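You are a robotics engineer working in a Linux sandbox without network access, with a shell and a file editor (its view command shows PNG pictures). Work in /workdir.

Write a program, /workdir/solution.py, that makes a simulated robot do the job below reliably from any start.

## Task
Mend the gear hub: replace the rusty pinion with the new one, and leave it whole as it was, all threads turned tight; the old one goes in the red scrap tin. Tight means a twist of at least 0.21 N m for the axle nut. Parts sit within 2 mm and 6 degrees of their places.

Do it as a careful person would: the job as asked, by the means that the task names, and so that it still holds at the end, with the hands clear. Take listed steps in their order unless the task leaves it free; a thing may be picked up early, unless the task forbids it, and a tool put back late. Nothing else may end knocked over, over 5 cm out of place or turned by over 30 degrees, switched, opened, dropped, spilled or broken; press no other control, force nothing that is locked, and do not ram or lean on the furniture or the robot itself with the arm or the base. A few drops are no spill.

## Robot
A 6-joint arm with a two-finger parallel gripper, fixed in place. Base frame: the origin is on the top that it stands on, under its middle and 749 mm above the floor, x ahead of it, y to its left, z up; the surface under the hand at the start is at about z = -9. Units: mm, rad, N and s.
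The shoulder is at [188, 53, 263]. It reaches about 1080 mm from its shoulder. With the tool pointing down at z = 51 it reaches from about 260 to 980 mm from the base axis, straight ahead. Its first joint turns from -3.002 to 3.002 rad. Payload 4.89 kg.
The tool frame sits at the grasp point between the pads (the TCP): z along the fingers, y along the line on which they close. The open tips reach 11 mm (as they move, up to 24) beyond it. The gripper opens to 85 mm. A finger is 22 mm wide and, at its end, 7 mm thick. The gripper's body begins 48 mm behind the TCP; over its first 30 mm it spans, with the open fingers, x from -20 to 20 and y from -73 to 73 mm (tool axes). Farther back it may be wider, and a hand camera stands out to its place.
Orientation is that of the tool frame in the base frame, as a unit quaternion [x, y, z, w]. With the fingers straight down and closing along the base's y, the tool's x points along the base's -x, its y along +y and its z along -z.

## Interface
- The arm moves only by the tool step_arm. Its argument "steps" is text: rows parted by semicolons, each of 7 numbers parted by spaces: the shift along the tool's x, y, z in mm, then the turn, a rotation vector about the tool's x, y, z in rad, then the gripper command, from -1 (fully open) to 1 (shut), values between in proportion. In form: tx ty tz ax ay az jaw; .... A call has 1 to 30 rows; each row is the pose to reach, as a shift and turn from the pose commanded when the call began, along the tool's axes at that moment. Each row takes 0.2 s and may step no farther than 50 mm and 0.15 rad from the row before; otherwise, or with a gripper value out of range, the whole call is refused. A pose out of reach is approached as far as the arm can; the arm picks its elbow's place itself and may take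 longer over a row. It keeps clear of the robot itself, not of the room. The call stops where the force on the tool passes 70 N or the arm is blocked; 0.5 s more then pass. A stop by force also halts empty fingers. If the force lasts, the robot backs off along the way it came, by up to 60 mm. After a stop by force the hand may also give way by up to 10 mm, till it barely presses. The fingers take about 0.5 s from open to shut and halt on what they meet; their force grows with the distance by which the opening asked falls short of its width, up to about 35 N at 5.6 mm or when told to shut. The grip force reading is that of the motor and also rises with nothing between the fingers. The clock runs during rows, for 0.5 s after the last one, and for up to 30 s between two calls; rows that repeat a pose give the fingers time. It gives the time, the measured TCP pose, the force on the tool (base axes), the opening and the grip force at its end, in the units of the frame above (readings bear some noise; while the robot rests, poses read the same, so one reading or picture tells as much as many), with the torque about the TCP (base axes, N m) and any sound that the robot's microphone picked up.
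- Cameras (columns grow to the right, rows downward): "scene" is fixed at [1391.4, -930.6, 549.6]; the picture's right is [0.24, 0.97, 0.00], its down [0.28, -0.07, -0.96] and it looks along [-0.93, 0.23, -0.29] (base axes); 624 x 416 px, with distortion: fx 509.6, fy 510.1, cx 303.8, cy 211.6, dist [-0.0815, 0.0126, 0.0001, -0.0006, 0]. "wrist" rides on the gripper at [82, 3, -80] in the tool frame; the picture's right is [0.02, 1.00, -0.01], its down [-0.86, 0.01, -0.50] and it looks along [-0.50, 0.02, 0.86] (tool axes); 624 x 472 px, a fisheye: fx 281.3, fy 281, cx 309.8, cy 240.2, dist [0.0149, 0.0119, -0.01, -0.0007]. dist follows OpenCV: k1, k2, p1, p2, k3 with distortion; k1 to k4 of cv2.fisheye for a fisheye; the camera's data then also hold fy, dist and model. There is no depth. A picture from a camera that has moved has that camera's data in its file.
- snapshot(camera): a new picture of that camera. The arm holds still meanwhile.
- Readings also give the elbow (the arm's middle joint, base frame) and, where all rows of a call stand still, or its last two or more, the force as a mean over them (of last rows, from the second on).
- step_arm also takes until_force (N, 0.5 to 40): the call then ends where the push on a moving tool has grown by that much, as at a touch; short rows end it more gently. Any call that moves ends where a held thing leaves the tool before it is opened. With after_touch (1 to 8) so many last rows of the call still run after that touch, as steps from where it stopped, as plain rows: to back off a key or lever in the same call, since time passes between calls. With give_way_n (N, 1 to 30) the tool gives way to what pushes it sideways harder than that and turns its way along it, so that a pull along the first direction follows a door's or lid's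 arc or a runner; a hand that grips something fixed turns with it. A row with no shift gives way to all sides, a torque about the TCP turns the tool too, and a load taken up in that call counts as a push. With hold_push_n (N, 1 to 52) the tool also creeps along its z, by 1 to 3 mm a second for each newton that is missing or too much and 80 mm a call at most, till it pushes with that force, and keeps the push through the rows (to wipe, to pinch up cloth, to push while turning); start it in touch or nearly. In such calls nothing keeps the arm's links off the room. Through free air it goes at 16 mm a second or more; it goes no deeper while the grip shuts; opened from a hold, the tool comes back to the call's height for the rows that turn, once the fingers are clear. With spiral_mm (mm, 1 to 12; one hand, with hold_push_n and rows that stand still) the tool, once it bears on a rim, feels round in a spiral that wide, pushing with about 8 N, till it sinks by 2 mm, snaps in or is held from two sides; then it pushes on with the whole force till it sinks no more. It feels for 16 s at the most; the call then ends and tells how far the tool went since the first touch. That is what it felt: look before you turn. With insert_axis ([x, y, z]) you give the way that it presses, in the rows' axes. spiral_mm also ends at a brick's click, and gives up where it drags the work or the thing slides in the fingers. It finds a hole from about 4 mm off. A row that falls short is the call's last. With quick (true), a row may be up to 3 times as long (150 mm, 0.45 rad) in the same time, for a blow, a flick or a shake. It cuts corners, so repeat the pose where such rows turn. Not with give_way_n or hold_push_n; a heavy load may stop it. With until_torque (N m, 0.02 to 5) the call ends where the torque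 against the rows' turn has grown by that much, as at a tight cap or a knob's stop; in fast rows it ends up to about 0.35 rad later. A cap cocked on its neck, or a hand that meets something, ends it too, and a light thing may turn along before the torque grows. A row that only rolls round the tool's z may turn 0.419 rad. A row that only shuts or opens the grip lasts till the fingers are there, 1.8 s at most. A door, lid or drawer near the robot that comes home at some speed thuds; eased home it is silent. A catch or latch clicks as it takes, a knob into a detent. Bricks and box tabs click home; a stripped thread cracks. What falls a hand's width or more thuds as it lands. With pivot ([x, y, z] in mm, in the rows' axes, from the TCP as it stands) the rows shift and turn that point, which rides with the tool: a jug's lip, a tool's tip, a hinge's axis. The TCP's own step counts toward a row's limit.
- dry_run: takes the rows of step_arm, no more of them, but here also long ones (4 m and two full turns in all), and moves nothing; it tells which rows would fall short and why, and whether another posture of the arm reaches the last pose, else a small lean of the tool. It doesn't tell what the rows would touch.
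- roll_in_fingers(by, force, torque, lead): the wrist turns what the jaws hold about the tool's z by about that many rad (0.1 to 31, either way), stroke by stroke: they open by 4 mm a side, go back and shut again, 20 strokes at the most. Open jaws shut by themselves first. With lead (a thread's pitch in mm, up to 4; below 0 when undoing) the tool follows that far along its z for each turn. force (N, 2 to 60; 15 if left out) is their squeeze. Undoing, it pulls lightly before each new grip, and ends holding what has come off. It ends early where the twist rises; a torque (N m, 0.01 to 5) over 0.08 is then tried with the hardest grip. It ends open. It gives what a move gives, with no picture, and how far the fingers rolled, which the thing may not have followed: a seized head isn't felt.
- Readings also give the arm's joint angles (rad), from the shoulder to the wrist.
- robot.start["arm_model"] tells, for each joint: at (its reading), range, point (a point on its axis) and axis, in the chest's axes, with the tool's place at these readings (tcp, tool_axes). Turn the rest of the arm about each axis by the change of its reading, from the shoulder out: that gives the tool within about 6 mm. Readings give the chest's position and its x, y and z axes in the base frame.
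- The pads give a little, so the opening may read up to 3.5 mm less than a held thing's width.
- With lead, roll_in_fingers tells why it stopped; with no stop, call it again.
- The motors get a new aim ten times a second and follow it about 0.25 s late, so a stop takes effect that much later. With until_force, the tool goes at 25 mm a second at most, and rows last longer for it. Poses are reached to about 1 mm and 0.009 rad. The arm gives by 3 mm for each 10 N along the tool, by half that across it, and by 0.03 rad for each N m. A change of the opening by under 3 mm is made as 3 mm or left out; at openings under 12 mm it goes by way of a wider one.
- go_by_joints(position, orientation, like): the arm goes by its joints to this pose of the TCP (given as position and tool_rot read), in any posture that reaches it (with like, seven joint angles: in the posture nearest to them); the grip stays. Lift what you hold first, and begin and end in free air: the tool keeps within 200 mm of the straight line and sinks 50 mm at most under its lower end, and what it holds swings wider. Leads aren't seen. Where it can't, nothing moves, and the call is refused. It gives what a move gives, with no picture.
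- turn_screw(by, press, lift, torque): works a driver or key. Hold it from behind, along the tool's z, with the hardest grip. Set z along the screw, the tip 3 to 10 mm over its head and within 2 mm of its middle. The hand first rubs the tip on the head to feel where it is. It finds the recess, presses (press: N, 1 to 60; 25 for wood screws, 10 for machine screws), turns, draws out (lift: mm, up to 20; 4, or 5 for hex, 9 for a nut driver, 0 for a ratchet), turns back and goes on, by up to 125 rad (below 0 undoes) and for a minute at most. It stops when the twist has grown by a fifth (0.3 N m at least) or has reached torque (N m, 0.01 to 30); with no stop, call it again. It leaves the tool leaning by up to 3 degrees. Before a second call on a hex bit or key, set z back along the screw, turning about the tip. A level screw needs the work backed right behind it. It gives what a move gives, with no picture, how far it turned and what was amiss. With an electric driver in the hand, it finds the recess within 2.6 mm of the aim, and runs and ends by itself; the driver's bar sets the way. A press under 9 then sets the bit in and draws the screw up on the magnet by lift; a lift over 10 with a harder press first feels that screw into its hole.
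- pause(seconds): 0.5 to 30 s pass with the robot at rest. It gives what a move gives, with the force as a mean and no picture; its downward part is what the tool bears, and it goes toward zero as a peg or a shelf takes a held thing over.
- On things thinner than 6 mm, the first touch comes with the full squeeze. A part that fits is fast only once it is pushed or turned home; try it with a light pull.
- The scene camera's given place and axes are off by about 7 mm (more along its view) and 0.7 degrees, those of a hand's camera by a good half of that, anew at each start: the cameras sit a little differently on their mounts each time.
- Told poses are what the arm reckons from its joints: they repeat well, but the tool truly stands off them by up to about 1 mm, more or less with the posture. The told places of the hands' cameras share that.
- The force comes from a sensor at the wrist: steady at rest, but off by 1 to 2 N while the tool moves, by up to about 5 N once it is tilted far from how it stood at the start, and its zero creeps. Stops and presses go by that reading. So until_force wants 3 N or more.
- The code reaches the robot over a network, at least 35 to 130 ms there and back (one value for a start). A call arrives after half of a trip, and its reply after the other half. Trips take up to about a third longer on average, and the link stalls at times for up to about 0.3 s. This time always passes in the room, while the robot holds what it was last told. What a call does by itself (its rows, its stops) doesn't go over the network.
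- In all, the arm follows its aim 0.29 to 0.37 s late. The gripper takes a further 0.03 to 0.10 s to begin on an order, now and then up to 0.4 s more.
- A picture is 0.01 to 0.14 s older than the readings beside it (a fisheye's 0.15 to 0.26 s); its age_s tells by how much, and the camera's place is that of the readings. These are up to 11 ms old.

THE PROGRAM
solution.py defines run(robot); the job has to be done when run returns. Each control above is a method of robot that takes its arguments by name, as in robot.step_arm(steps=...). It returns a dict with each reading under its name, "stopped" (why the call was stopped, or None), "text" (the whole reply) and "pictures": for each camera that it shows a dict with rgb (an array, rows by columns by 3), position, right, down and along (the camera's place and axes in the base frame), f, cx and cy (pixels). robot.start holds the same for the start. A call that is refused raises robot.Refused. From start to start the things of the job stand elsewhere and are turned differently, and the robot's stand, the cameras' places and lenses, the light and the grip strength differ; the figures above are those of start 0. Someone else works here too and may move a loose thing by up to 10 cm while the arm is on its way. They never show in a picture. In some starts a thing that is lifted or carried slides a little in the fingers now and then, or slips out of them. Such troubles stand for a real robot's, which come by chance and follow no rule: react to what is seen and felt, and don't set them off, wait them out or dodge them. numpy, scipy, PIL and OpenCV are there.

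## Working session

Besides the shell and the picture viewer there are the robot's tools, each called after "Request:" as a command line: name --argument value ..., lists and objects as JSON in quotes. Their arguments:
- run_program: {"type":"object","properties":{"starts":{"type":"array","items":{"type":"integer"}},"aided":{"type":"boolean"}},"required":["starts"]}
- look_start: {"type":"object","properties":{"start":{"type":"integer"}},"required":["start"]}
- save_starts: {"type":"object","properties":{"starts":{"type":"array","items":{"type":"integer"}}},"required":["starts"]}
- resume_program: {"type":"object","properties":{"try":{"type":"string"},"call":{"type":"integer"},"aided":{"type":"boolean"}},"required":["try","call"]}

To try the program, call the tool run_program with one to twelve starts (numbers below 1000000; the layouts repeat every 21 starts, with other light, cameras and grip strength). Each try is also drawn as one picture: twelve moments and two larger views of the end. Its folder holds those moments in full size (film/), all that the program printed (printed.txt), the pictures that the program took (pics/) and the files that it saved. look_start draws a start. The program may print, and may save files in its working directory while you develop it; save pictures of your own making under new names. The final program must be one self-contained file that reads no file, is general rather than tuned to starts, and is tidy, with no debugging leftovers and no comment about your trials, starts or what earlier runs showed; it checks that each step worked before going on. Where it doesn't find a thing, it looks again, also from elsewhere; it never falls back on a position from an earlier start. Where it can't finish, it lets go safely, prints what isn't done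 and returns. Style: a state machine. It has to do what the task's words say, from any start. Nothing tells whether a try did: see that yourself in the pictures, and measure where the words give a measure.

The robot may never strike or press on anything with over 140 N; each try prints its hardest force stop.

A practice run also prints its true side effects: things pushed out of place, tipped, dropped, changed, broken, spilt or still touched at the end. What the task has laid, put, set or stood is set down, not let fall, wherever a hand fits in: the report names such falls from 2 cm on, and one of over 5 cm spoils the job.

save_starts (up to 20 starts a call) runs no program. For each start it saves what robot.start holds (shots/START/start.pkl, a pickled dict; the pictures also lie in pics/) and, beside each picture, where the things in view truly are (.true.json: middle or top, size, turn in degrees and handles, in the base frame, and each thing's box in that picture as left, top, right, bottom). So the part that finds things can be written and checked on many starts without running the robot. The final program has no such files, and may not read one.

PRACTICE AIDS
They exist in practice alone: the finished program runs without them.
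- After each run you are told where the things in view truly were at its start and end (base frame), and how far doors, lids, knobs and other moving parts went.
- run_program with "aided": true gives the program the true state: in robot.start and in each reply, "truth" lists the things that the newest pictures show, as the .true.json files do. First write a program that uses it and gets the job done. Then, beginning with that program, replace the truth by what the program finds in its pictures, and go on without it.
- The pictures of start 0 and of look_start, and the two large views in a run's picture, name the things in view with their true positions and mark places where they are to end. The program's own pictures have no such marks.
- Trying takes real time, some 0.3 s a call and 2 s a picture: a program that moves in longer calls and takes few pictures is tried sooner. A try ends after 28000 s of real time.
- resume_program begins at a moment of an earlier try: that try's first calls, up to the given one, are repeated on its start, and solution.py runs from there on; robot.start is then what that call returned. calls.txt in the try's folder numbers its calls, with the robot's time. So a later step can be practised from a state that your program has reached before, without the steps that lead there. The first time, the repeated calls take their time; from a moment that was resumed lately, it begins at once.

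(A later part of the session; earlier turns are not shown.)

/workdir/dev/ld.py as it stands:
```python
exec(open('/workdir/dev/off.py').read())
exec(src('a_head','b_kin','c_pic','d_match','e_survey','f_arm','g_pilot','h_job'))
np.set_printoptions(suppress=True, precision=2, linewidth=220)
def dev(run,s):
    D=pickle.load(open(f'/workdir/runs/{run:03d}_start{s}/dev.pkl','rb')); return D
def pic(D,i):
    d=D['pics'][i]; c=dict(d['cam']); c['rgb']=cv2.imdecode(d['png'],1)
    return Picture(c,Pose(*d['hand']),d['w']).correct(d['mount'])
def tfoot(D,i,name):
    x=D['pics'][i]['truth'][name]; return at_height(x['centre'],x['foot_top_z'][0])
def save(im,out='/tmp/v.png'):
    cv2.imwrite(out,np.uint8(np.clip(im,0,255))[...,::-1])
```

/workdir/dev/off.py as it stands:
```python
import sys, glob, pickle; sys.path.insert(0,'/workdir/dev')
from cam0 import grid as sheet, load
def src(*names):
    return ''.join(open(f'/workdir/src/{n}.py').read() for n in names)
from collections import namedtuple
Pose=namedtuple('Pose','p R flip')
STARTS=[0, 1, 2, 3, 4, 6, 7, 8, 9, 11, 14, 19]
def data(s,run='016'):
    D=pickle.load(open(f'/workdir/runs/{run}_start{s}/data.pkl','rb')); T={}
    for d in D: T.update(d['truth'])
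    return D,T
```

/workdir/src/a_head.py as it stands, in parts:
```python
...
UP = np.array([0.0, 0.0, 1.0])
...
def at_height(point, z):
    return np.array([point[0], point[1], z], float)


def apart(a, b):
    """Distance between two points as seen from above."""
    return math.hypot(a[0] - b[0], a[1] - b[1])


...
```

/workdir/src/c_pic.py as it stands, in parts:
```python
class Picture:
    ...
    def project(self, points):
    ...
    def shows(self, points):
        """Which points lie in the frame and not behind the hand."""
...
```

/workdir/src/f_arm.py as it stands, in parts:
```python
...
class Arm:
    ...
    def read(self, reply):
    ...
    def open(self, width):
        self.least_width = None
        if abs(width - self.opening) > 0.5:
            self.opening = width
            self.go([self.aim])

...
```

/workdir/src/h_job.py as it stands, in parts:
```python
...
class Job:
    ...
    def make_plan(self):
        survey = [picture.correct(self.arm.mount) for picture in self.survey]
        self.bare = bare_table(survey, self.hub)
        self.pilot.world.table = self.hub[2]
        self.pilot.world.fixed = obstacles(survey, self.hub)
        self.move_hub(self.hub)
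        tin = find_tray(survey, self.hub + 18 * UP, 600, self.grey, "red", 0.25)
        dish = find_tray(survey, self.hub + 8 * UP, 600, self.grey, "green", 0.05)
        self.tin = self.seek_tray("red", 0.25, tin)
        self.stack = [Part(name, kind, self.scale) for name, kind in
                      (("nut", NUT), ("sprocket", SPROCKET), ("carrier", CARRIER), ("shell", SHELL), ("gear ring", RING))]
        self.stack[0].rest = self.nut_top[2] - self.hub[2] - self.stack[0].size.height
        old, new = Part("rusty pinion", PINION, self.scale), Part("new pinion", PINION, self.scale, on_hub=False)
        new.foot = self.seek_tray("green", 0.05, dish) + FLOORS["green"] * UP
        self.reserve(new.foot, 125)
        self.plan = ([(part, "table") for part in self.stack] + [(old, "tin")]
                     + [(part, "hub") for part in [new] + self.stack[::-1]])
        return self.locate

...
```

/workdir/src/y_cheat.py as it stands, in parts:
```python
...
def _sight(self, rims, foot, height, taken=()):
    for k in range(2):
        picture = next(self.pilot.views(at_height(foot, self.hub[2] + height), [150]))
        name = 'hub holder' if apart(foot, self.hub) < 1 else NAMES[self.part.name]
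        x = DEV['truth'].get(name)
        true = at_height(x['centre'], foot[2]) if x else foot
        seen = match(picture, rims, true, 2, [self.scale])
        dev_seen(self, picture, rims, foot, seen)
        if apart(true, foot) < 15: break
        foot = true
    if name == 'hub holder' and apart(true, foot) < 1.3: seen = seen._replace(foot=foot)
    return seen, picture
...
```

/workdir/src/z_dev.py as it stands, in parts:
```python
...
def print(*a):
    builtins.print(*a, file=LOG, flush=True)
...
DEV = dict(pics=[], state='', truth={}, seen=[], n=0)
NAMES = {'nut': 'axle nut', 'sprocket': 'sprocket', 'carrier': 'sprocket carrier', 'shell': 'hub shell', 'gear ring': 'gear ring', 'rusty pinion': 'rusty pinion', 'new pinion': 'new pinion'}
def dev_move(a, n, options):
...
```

View /tmp/v.png

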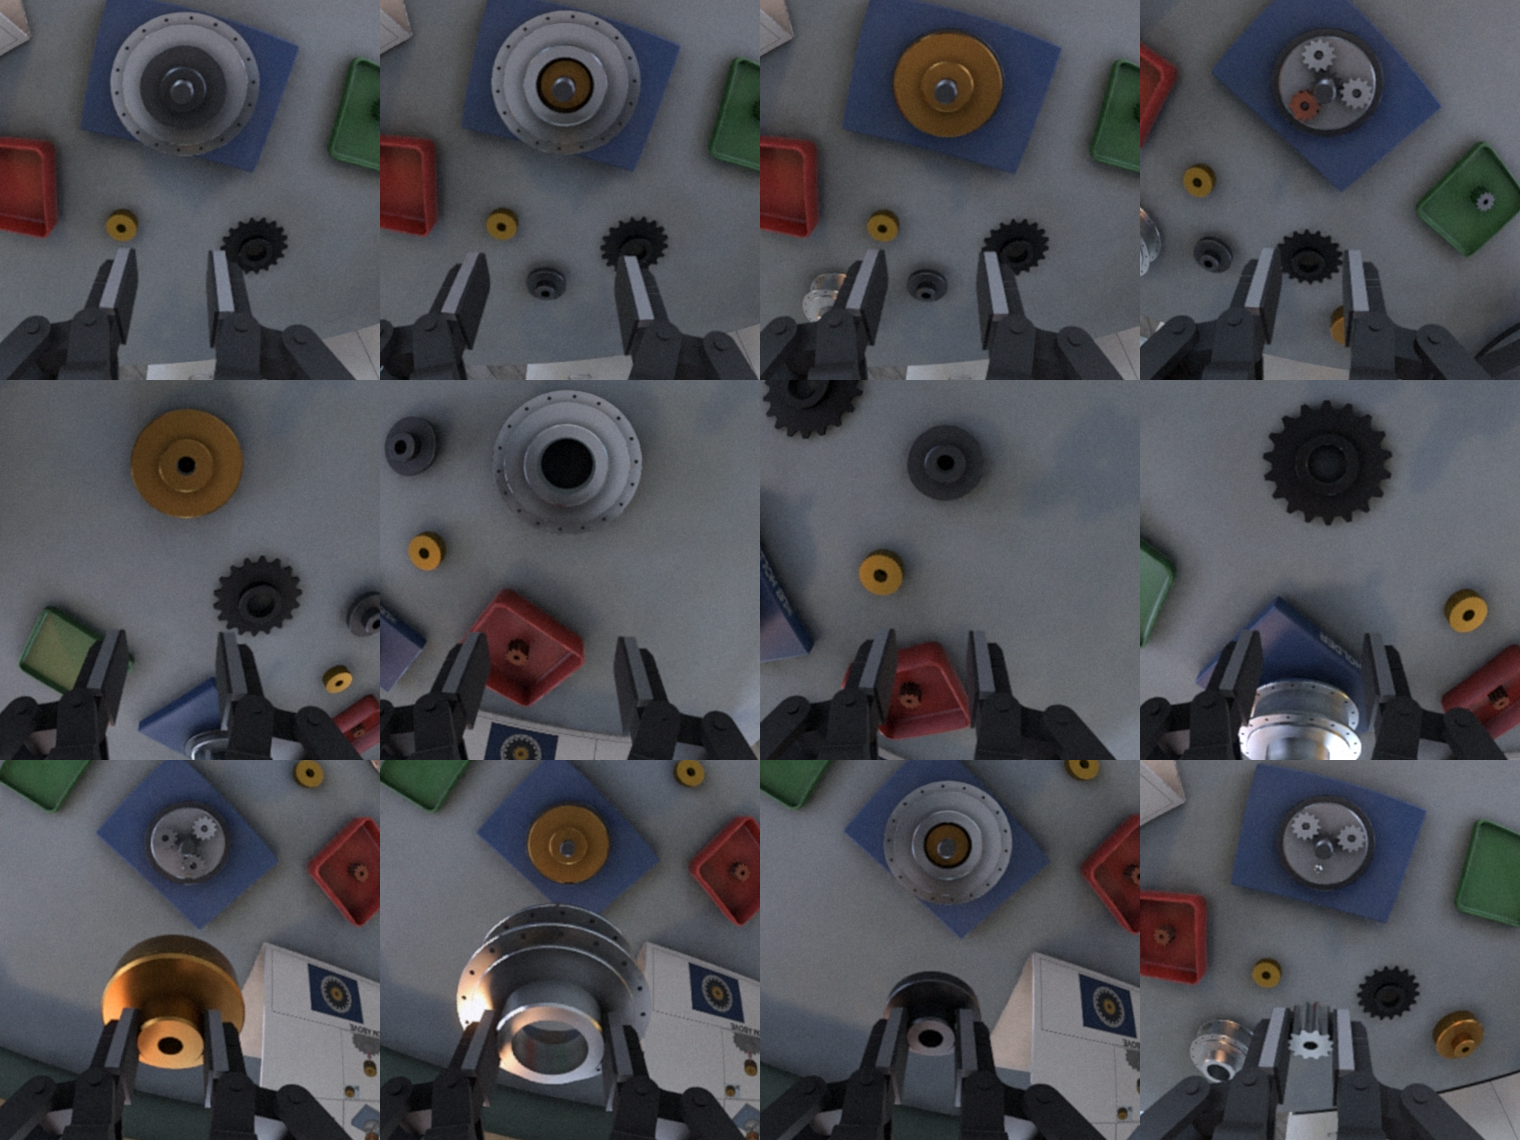

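```bash
cd /workdir/dev && cat > t4.py <<'E'
exec(open('ld.py').read())
def efield(p):
    shade=cv2.GaussianBlur(np.sqrt(p.rgb+30),(0,0),0.7)
    gy,gx=np.gradient(shade,axis=(0,1)); e=(gx**2+gy**2).sum(-1)
    st=cv2.GaussianBlur(ndimage.maximum_filter(e,5),(0,0),1)
    return ((gx+1j*gy)**2).sum(-1)/(st+0.02)
H=np.arange(-6,60,0.2); Rr=np.arange(2,48,0.2); A=np.linspace(0,2*np.pi,48,endpoint=False)
U=np.stack([np.cos(A),np.sin(A),0*A],-1); V=np.stack([-np.sin(A),np.cos(A),0*A],-1)
def hr(p,F,foot,sc):
    P=foot+sc*(H[:,None,None,None]*UP+Rr[None,:,None,None]*U)
    uv=p.project(P); t=p.project(P+0.1*V)-uv; t=t[...,0]+1j*t[...,1]; n=-(t/abs(t))**2
    v=ndimage.map_coordinates(F,[uv[...,1],uv[...,0]],order=1)
    return ((v*n.conj()).real*p.shows(P)).mean(-1)
names=['gear ring','hub shell','sprocket carrier','sprocket','hub holder']
maps={n:[] for n in names}
for s in (0,8):
    D=dev(18,s); sc=D['scale']; print(sc, D['hub'], D['pics'][17]['truth']['hub holder'],D['pics'][17]['truth']['hub shell'])
    seen=[x[3][1] for x in D['seen']]
    for i in range(15,len(D['pics'])):
        p=pic(D,i); F=efield(p); d=D['pics'][i]
        for n in names:
            if n not in d['truth']: continue
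            f=tfoot(D,i,n)
            if f[2]>10 or np.linalg.norm(f-p.place)>330: continue
            if n=='hub holder' and 'pinion' not in d['state']: continue
            near=[q for q in seen if apart(q,f)<2]
            if not near: continue
            f=at_height(np.mean(near,0),f[2])
            if p.shows(f+20*UP): maps[n].append(hr(p,F,f,sc))
ims=[]
for n in names:
    m=np.mean(maps[n],0); print(n,len(maps[n]))
    pk=np.argwhere((m==ndimage.maximum_filter(m,9))&(m>0.12))
    print(sorted([(round(H[i],1),round(Rr[j],1),round(m[i,j],2)) for i,j in pk.tolist()],key=lambda t:-t[2]).__repr__().replace('np.float64','').replace('((','[').replace('))',']').replace('(','').replace(')',''))
    ims.append(cv2.applyColorMap(np.uint8(np.clip(m[::-1]*500,0,255)),cv2.COLORMAP_JET))
cv2.imwrite('/tmp/v.png',np.hstack(ims))
E
python3 t4.py
```

```text
1.0399295429362783 [ 127.21 -558.71  -10.57] {'name': 'hub holder', 'centre': [128.0, -559.0, 53.0], 'size': [155.0, 116.0, 125.0], 'yaw': 106.0, 'tilt': 0, 'foot_top_z': [-9.0, 116.0]} {'name': 'hub shell', 'centre': [128.0, -559.0, 49.0], 'size': [93.0, 93.0, 54.0], 'yaw': 106.0, 'tilt': 0, 'foot_top_z': [22.0, 76.0]}
0.9905070996131027 [ 484.13 -507.34   -7.49] {'name': 'hub holder', 'centre': [484.0, -507.0, 53.0], 'size': [148.0, 111.0, 120.0], 'yaw': -8.0, 'tilt': 0, 'foot_top_z': [-7.0, 113.0]} {'name': 'hub shell', 'centre': [484.0, -507.0, 49.0], 'size': [89.0, 89.0, 52.0], 'yaw': -8.0, 'tilt': 0, 'foot_top_z': [23.0, 75.0]}
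gear ring 7
[[20.8, 33.2, 0.71], [38.4, 4.8, 0.68], [37.2, 14.4, 0.52], [27.0, 4.8, 0.51], [23.8, 4.8, 0.5], [8.2, 35.4, 0.47], [48.6, 4.6, 0.34], [42.0, 28.8, 0.31], [23.8, 15.2, 0.3], [9.0, 5.8, 0.29], [26.8, 15.0, 0.29], [31.8, 18.8, 0.23], [41.4, 17.4, 0.23], [29.4, 19.0, 0.22], [36.2, 18.2, 0.22], [37.6, 18.0, 0.22], [14.4, 38.6, 0.2], [55.2, 28.0, 0.2], [56.6, 25.6, 0.2], [-4.8, 18.8, 0.19], [-1.6, 18.4, 0.19], [56.2, 3.8, 0.19], [58.2, 5.0, 0.18], [-4.2, 20.4, 0.17], [10.2, 17.2, 0.17], [27.6, 36.0, 0.17], [56.0, 12.0, 0.17], [58.6, 11.8, 0.17], [-6.0, 16.2, 0.16], [6.0, 17.4, 0.16], [57.4, 13.4, 0.16], [59.8, 3.6, 0.16], [-4.0, 4.4, 0.15], [-2.0, 16.0, 0.15], [51.6, 16.6, 0.15], [54.6, 13.4, 0.15], [54.8, 16.0, 0.15], [59.6, 13.4, 0.15], [-6.0, 4.2, 0.14], [34.4, 34.6, 0.14], [36.4, 34.4, 0.14], [41.0, 33.0, 0.14], [45.0, 32.6, 0.14], [59.8, 15.8, 0.14], [2.0, 23.0, 0.13], [4.8, 21.8, 0.13], [17.4, 19.6, 0.13], [48.0, 32.2, 0.13], [0.8, 42.2, 0.12], [3.2, 41.6, 0.12], [13.8, 20.6, 0.12]]
hub shell 4
[[26.6, 15.8, 0.5], [51.6, 14.8, 0.49], [31.6, 45.0, 0.46], [31.0, 15.4, 0.43], [51.0, 22.4, 0.43], [13.8, 17.2, 0.37], [15.2, 17.0, 0.37], [34.6, 36.8, 0.35], [37.8, 43.6, 0.34], [44.6, 14.4, 0.34], [57.0, 14.8, 0.34], [40.4, 14.6, 0.31], [41.0, 42.8, 0.31], [46.0, 23.0, 0.31], [35.0, 24.2, 0.3], [21.2, 47.4, 0.29], [40.8, 23.6, 0.29], [57.0, 21.8, 0.29], [5.0, 18.2, 0.28], [32.0, 37.4, 0.28], [3.2, 44.6, 0.26], [24.8, 38.6, 0.26], [54.0, 25.4, 0.26], [59.6, 24.6, 0.25], [14.8, 29.4, 0.24], [19.8, 25.6, 0.24], [0.4, 42.8, 0.23], [22.8, 28.2, 0.23], [23.4, 25.4, 0.23], [42.6, 27.6, 0.23], [21.2, 39.4, 0.22], [28.0, 24.8, 0.22], [43.4, 35.2, 0.22], [38.8, 28.2, 0.21], [48.4, 26.0, 0.21], [50.4, 40.8, 0.21], [9.2, 30.2, 0.2], [-5.8, 19.8, 0.19], [18.2, 32.8, 0.19], [25.4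, 30.2, 0.19], [27.8, 30.4, 0.19], [29.0, 18.6, 0.19], [-4.2, 32.4, 0.18], [11.8, 26.4, 0.18], [13.6, 40.6, 0.18], [16.2, 40.2, 0.18], [36.4, 38.8, 0.18], [-5.6, 43.8, 0.17], [-3.4, 46.0, 0.17], [8.6, 41.4, 0.17], [11.0, 41.2, 0.17], [54.2, 18.0, 0.17], [13.6, 33.6, 0.16], [-6.0, 37.8, 0.15], [2.2, 31.2, 0.15], [27.2, 41.2, 0.15], [31.6, 29.4, 0.15], [59.8, 32.6, 0.15], [6.0, 26.8, 0.14], [58.0, 39.2, 0.14], [34.8, 39.6, 0.13], [37.6, 3.2, 0.13], [47.8, 10.4, 0.13], [48.6, 18.4, 0.13], [3.8, 36.2, 0.12], [17.8, 20.0, 0.12], [28.0, 10.6, 0.12], [34.6, 47.2, 0.12]]
sprocket carrier 14
[[26.8, 4.8, 0.55], [15.2, 21.8, 0.41], [16.4, 11.0, 0.3], [12.2, 23.6, 0.29], [25.2, 10.2, 0.28], [7.0, 27.6, 0.22], [28.4, 12.4, 0.22], [0.4, 24.2, 0.2], [24.8, 15.2, 0.19], [3.2, 4.8, 0.16], [19.4, 24.0, 0.16], [33.4, 9.2, 0.16], [5.4, 4.8, 0.15], [7.8, 18.2, 0.15], [22.2, 25.2, 0.15], [14.0, 4.2, 0.14], [22.2, 17.0, 0.14], [-0.4, 17.6, 0.13], [18.8, 26.2, 0.13], [-6.0, 14.0, 0.12], [-4.2, 11.4, 0.12], [10.0, 7.8, 0.12]]
sprocket 15
[[11.4, 10.8, 0.45], [10.6, 16.8, 0.3], [7.0, 14.4, 0.25], [0.8, 11.0, 0.24], [4.0, 17.4, 0.24], [3.2, 8.6, 0.18], [1.8, 36.8, 0.17], [6.2, 6.4, 0.17], [-1.6, 13.0, 0.15], [16.4, 16.0, 0.14]]
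hub holder 10
[[35.8, 33.2, 0.56], [30.8, 34.0, 0.43], [22.4, 35.4, 0.39], [26.8, 34.6, 0.39], [28.8, 40.2, 0.37], [12.6, 36.6, 0.32], [20.4, 41.6, 0.31], [34.6, 39.2, 0.29], [40.0, 38.0, 0.28], [41.2, 37.8, 0.28], [58.2, 30.2, 0.25], [3.0, 44.8, 0.23], [54.8, 35.2, 0.19], [24.2, 45.2, 0.17], [33.4, 43.4, 0.17], [48.6, 4.6, 0.17], [45.2, 41.0, 0.15], [37.0, 42.6, 0.14], [39.8, 10.2, 0.14], [42.6, 41.6, 0.13], [10.6, 47.6, 0.12], [59.8, 4.8, 0.12]]
```

View /tmp/v.png

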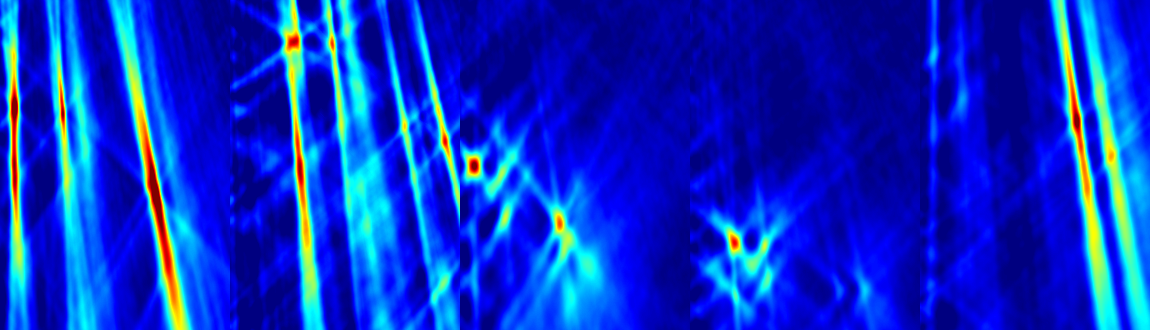

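```bash
cd /workdir/runs; grep -v '^    \.' 018_start8/log.txt | grep  '^\(felt\|down\|in hand\|[a-z_]*:\|== \(fit\|check\)\)' | cut -c1-100 | tr '\n' '|'; echo; awk '/^== fit/{f=1} /^== (check_seat|locate|check_nut|back)/{f=0} f' 018_start8/log.txt | grep -v 'seen\|seats\|true in\|in hand' | grep 'until\|hold_\|==' | cut -c1-170;  tail -32 018_start8/log.txt | cut -c1-150 | head -16
```

```text
felt 0.59|felt 0.06|park: the part left the fingers|down 0.0|down -0.45|down 0.09|down 0.22|down -0.35|down -0.65|== fit new pinion|in hand new pinion 0.34 [-3.69 -0.08  0.02] -0.8|== check_seat new pinion|== fit gear ring|fit: the part left the fingers|lift: the part left the fingers|== fit gear ring|in hand gear ring 0.35 [-1.   -0.62  0.  ] 0.9|== check_seat gear ring|felt -0.55|== fit shell|in hand shell 0.26 [-1.24  0.05 -0.  ] 2.0|== check_seat shell|felt 1.16|== fit carrier|in hand carrier 0.35 [-1.34  0.23 -0.  ] 59.4|== check_seat carrier|felt 0.94|== fit sprocket|in hand sprocket 0.27 [ 0.41 -0.29  0.  ] -0.2|== check_seat sprocket|felt 0.73|== fit nut|in hand nut 0.47 [-0.96  0.46  0.  ] -92.7|== check_nut nut|felt 0.68|
== fit new pinion
    . 404 n17 until_f=6 p[ 480.4 -528.8   77.6] e[-0.6  0.8  0.7] r4 h-96 F[0.1, -0.1, -0.7] T0.01 w18.5 q6 -2.60 
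    . 408 n16 until_f=4.5 p[ 481.  -529.7   57.7] e[0. 0. 0.] r0 h-96 F[-0.2, -0.6, 0.6] T0.02 w18.5 q6 -2.60 row 16: force was asked; the commanded pose now li
== fit gear ring
== search gear ring
== fit gear ring
    . 471 n6 until_f=6 p[ 484.3 -506.6  150.2] e[ 0.2  0.5 -0.8] r0 h-90 F[0.0, -0.2, -0.4] T0.0 w27.5 q6 -2.65 
    . 480 n30 until_f=4.5 p[ 484.4 -507.   106.2] e[ 0.3  0.6 -0.5] r0 h-90 F[-0.3, 0.2, -1.1] T0.01 w27.5 q6 -2.65 
    . 485 n21 until_f=4.5 p[ 484.6 -507.6   79. ] e[0. 0. 0.] r0 h-90 F[-0.6, -0.9, 0.1] T0.0 w27.5 q6 -2.65 row 21: force was asked; the commanded pose now li
== fit shell
    . 514 n14 until_f=6 p[ 484.5 -507.8  123.7] e[ 0.4 -0.3  0.1] r4 h-89 F[-0.2, 0.2, -2.2] T0.01 w44.0 q6 -2.66 
    . 524 n29 until_f=4.5 p[ 484.  -507.9   84.4] e[0. 0. 0.] r0 h-89 F[0.3, -1.0, -1.5] T0.01 w44.0 q6 -2.66 row 29: force was asked; the commanded pose now li
== fit carrier
    . 559 n3 until_f=6 p[ 484.6 -506.4  157.2] e[ 0.2  1.1 -0.2] r6 h-31 F[0.4, 0.0, -1.0] T0.0 w21.1 q6 2.60 
    . 568 n30 until_f=4.5 p[ 484.6 -507.8  112.6] e[-0.1  0.6  0.2] r3 h-31 F[0.1, 0.2, -0.9] T0.0 w21.1 q6 2.60 
    . 570 n5 until_f=4.5 p[ 484.7 -507.9  107.6] e[0. 0. 0.] r0 h-31 F[-0.3, -0.2, 0.7] T0.01 w21.1 q6 2.60 row 5: force was asked; the commanded pose now lie
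== fit sprocket
    . 597 n7 until_f=6 p[ 484.6 -507.3  126.6] e[ 0.2  0.2 -0. ] r5 h-30 F[0.1, 0.1, -1.1] T0.02 w32.8 q6 2.58 
    . 601 n14 until_f=4.5 p[ 484.5 -507.5  110.3] e[0. 0. 0.] r0 h-30 F[0.1, -0.8, 0.4] T-0.01 w32.8 q6 2.58 row 14: force was asked; the commanded pose now li
== fit nut
    . 627 n3 until_f=6 p[ 484.3 -506.5  143.9] e[0.2 0.9 0.3] r4 h60 F[-0.2, 0.0, 0.1] T0.01 w28.4 q6 1.01 
    . 632 n14 until_f=4.5 p[ 484.2 -507.6  137.8] e[0. 0. 0.] r0 h60 F[-0.3, 0.1, 0.8] T0.01 w28.4 q6 1.02 row 7: force was asked; the commanded pose now lie
    . 650 n2 hold_pu=8,spiral_=3.5 p[ 484.3 -506.9  124.2] e[0. 0. 0.] r0 h60 F[7.6, -7.0, -2.1] T-0.01 w27.9 q6 1.01  the tool went since the first touch: [0.1, 0.3, -1.
    . 650 n1 until_f=4.5 p[ 484.3 -506.9  124.2] e[0.  0.  0.5] r0 h60 F[7.6, -7.1, -2.0] T0.0 w27.9 q6 1.01 
== tighten nut
    . 663 n15 until_t=0.1 p[ 483.9 -507.8  123.7] e[-2.3  2.3  1.1] r1 h-48 F[-1.5, -0.2, 2.7] T0.03 w28.4 q6 2.90 
    . 675 n15 until_t=0.1 p[ 483.7 -507.4  123. ] e[-2.5  3.   1.5] r6 h-48 F[-2.2, 1.5, 4.5] T0.04 w29.3 q6 2.90 
    . 689 n15 until_t=0.1 p[ 483.5 -507.2  121.4] e[-2.8  2.9  1.1] r10 h-49 F[-0.5, -0.5, 3.9] T0.06 w29.7 q6 2.91 
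    . 704 n15 until_t=0.1 p[ 483.8 -507.6  121.4] e[-2.3  3.1  1.6] r7 h-48 F[0.2, 0.1, 3.9] T0.04 w29.3 q6 2.90 
    . 718 n15 until_t=0.1 p[ 483.5 -507.2  120. ] e[-2.7  2.8  1.3] r10 h-48 F[-1.2, 0.4, 3.2] T0.02 w28.4 q6 2.90 
    . 733 n15 until_t=0.1 p[ 483.4 -507.   119.2] e[-2.8  2.4  1.4] r7 h-48 F[-2.8, -2.5, 3.8] T0.03 w28.4 q6 2.90 
    . 746 n15 until_t=0.1 p[ 483.9 -507.4  119.2] e[-2.4  2.8  1.8] r11 h-48 F[-1.6, 0.9, 3.4] T-0.06 w28.4 q6 2.91 
    . 757 n15 until_t=0.1 p[ 484.2 -508.   119.5] e[0. 0. 0.] r0 h-84 F[-1.0, 0.4, 0.4] T-0.07 w28.4 q6 -2.75 row 2: the torque grew by the amount asked; the co
    . 741 n1  p[ 483.7 -507.2  119.8] e[-2.6  3.   0.3] r9 h-76 F[-1.5, 0.1, 0.9] T0.02 w29.3 q6 -2.90 
    . 742 n1  p[ 483.7 -507.2  119.8] e[-2.6  3.   1.5] r12 h-76 F[-3.7, 3.3, 3.6] T0.0 w29.3 q6 -2.90 
    . 746 n15 until_t=0.1 p[ 483.9 -507.4  119.2] e[-2.4  2.8  1.8] r11 h-48 F[-1.6, 0.9, 3.4] T-0.06 w28.4 q6 2.91 
    . 747 n1  p[ 483.9 -507.4  117.9] e[-2.4  2.8  0.5] r4 h-48 F[0.2, -1.1, 0.0] T0.01 w40.7 q6 2.90 
    . 748 n1  p[ 482.  -505.1  120. ] e[-2.1  2.2  0.2] r4 h-48 F[0.2, -0.4, 0.8] T0.01 w40.7 q6 2.90 
    . 751 n15  p[ 482.3 -504.6  120.1] e[-1.8  2.7  0.3] r6 h-76 F[-0.4, -0.9, 0.7] T0.03 w40.7 q6 -2.90 
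    . 752 n1  p[ 483.5 -507.6  120. ] e[-2.5  2.5  0.5] r6 h-76 F[-0.1, 0.0, -0.5] T0.0 w40.7 q6 -2.90 
    . 753 n1  p[ 484.1 -506.8  120. ] e[-2.5  3.   0.7] r9 h-76 F[-0.2, -0.4, -0.1] T0.01 w40.7 q6 -2.90 
    . 754 n1  p[ 484.8 -507.9  118.8] e[-1.8  2.5 -0.3] r1 h-76 F[-0.1, 0.3, 0.3] T0.01 w40.7 q6 -2.90 
    . 755 n1  p[ 484.3 -508.   119.6] e[-2.3  2.4  0.5] r8 h-76 F[-2.8, -0.4, -0.3] T0.01 w29.7 q6 -2.89 
    . 756 n1  p[ 484.3 -508.   119.6] e[-2.3  2.4  1.7] r8 h-76 F[-2.9, -0.8, 1.3] T0.08 w29.7 q6 -2.89 
    . 757 n15 until_t=0.1 p[ 484.2 -508.   119.5] e[0. 0. 0.] r0 h-84 F[-1.0, 0.4, 0.4] T-0.07 w28.4 q6 -2.75 row 2: the torque grew by the amount ask
    . 757 n1  p[ 484.1 -508.   119.5] e[-0.1  0.   0. ] r3 h-88 F[-0.7, 0.5, -0.5] T0.14 w28.4 q6 -2.69 
    . 758 n1  p[ 484.1 -508.   119.5] e[-0.1  0.   0. ] r3 h-92 F[-0.2, -0.5, -0.5] T0.16 w28.4 q6 -2.62 
    . 759 n1  p[ 484.  -508.   119.4] e[-0.2  0.  -0.1] r3 h-96 F[-0.3, -0.5, 0.3] T0.18 w28.4 q6 -2.55 
    . 760 n1  p[ 484.  -508.1  119.4] e[-0.2 -0.1 -0.1] r9 h-99 F[-0.1, 0.0, 0.5] T0.23 w28.4 q6 -2.48 
```

```bash
cd /workdir/runs; grep -B5 -A9 "left the fingers" 018_start8/log.txt | cut -c1-190 | grep -v 'n1  p'; tail -16 018_start8/log.txt | cut -c1-120 | head -8
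```

```text
    . 192 n5 until_f=20 p[ 484.  -507.9  156.9] e[ 0.2 -0.1 -0.4] r3 h-75 F[-0.6, -0.8, -1.1] T-0.02 w29.7 q6 -2.90 
== park nut
    . 195 n8  p[ 608.  -567.5  109.9] e[0.2 0.2 0.2] r2 h-120 F[-0.6, -0.1, -0.7] T-0.01 w29.7 q6 -2.02 
  true in hand [-0.34  0.22 -0.37] tilt 1 yaw 77.0
    . 196 n4  p[ 574.8 -628.    71.6] e[0. 0. 0.] r0 h-120 F[-0.6, -0.2, 0.6] T0.01 w0.0 q6 -2.10 row 4: the held thing left the tool; the commanded heard: thud
park: the part left the fingers
== search nut
    . 199 n4 until_f=20 p[ 574.8 -627.8   87.1] e[0.  0.2 0.3] r2 h-120 F[0.2, -0.2, -0.3] T-0.01 w40.0 q6 -2.10 
== locate nut
    . 200 n4  p[ 610.4 -566.    87.3] e[ 0.5 -0.1  0.4] r4 h-120 F[-0.2, -0.3, -0.1] T-0.01 w40.0 q6 -2.02 
  seen 0.76 moved [ 0.35 -0.76] phase -1.6 pic 17 [('axle nut', [0.3, -0.5, -0.5], 62.0, 0)]
== grasp nut
    . 202 n4  p[ 575.2 -629.1   73.5] e[-0.1 -0.6  0. ] r2 h-120 F[-0.6, -0.3, 0.4] T0.01 w40.0 q6 -2.10 
    . 205 n8 until_f=8 p[ 575.3 -629.    34.9] e[-0.  -0.5  0.4] r2 h-120 F[-0.1, -0.3, -0.8] T-0.01 w40.0 q6 -2.10 
--
== lift gear ring
    . 432 n5  p[ 664.9 -657.3   96.9] e[ 0.3  0.1 -0.5] r5 h-90 F[-0.2, 0.0, -1.0] T0.01 w27.9 q6 -2.55 
== fit gear ring
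    . 434 n12  p[ 656.9 -646.3  189. ] e[0. 0. 0.] r0 h-90 F[0.2, -0.7, 0.1] T0.0 w0.0 q6 -2.55 row 4: the held thing left the tool; the commanded heard: thud
fit: the part left the fingers
== search gear ring
== locate gear ring
    . 437 n6  p[ 656.3 -575.2  111.2] e[ 0.2 -0.2 -0.2] r1 h-90 F[0.6, 0.0, 0.6] T0.01 w40.0 q6 -2.50 
  seen 0.59 moved [12.8  17.78] phase 1.4 pic 35 [('gear ring', [0.6, -0.2, -0.5], -18.0, 0)]
  seen 0.66 moved [ 0.44 -0.35] phase 1.1 pic 36 [('gear ring', [0.4, -0.3, -0.5], -18.0, 0)]
== grasp gear ring
    . 440 n4  p[ 668.8 -628.5   98. ] e[-0.6 -0.2  0. ] r1 h-90 F[0.1, -0.4, 1.2] T0.02 w40.0 q6 -2.53 
--
== lift gear ring
    . 452 n5  p[ 669.9 -628.4   96.1] e[0. 0. 0.] r0 h-90 F[0.1, 0.4, 0.5] T-0.01 w0.0 q6 -2.52 row 5: the held thing left the tool; the commanded
lift: the part left the fingers
== search gear ring
== locate gear ring
    . 455 n4  p[ 668.9 -557.   111. ] e[-0.3  0.4 -0.4] r4 h-90 F[0.2, -1.0, 0.0] T-0.01 w40.0 q6 -2.48 
  seen 0.66 moved [-3.83 -2.  ] phase 1.0 pic 37 [('gear ring', [1.1, -0.5, -0.5], -15.0, 0)]
== grasp gear ring
    . 457 n4  p[ 666.2 -630.6   97.6] e[ 0.1 -0.1 -0.4] r3 h-90 F[0.1, 0.2, 0.3] T0.01 w40.0 q6 -2.53 
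    . 459 n8 until_f=8 p[ 666.  -630.3   59.5] e[-0.1  0.2  0.5] r3 h-90 F[-0.1, -0.4, 0.3] T0.01 w40.0 q6 -2.53 
    . 461 n9 until_f=5 p[ 665.9 -630.2   42. ] e[-0.2  0.3 -0.1] r3 h-90 F[0.0, -0.2, 0.6] T0.01 w40.0 q6 -2.53 
    . 761 n1  p[ 483.9 -508.1  119.4] e[-0.3 -0.1 -0. ] r7 h-104 F[-1.2, 0.2, -0.1] T0.26 w27.9 q6 -2.41 
    . 762 n1  p[ 483.9 -508.   119.4] e[-0.3  0.  -0. ] r5 h-108 F[-0.3, -0.1, 0.7] T0.29 w27.9 q6 -2.34 
    . 762 n1  p[ 483.9 -508.   119.4] e[-0.3  0.  -0. ] r7 h-112 F[-0.6, -0.5, 0.4] T0.34 w28.4 q6 -2.27 
    . 763 n1  p[ 483.8 -508.   119.4] e[-0.4  0.  -0. ] r14 h-115 F[-1.0, 0.1, 0.2] T0.39 w28.4 q6 -2.21 
== check_nut nut
    . 764 n1  p[ 483.8 -508.   119.4] e[-0.4  0.  -0. ] r7 h-116 F[0.0, -0.7, -0.5] T0.0 w40.5 q6 -2.19 
    . 766 n7 until_f=20 p[ 484.  -508.2  154.7] e[-0.2 -0.2  0.3] r7 h-116 F[0.2, 0.1, 0.2] T0.0 w40.5 q6 -2.19 
    . 767 n1  p[ 484.  -508.2  154.7] e[-0.2 -0.2  0.3] r7 h-116 F[0.0, 0.1, 0.1] T0.01 w14.3 q6 -2.19 
```

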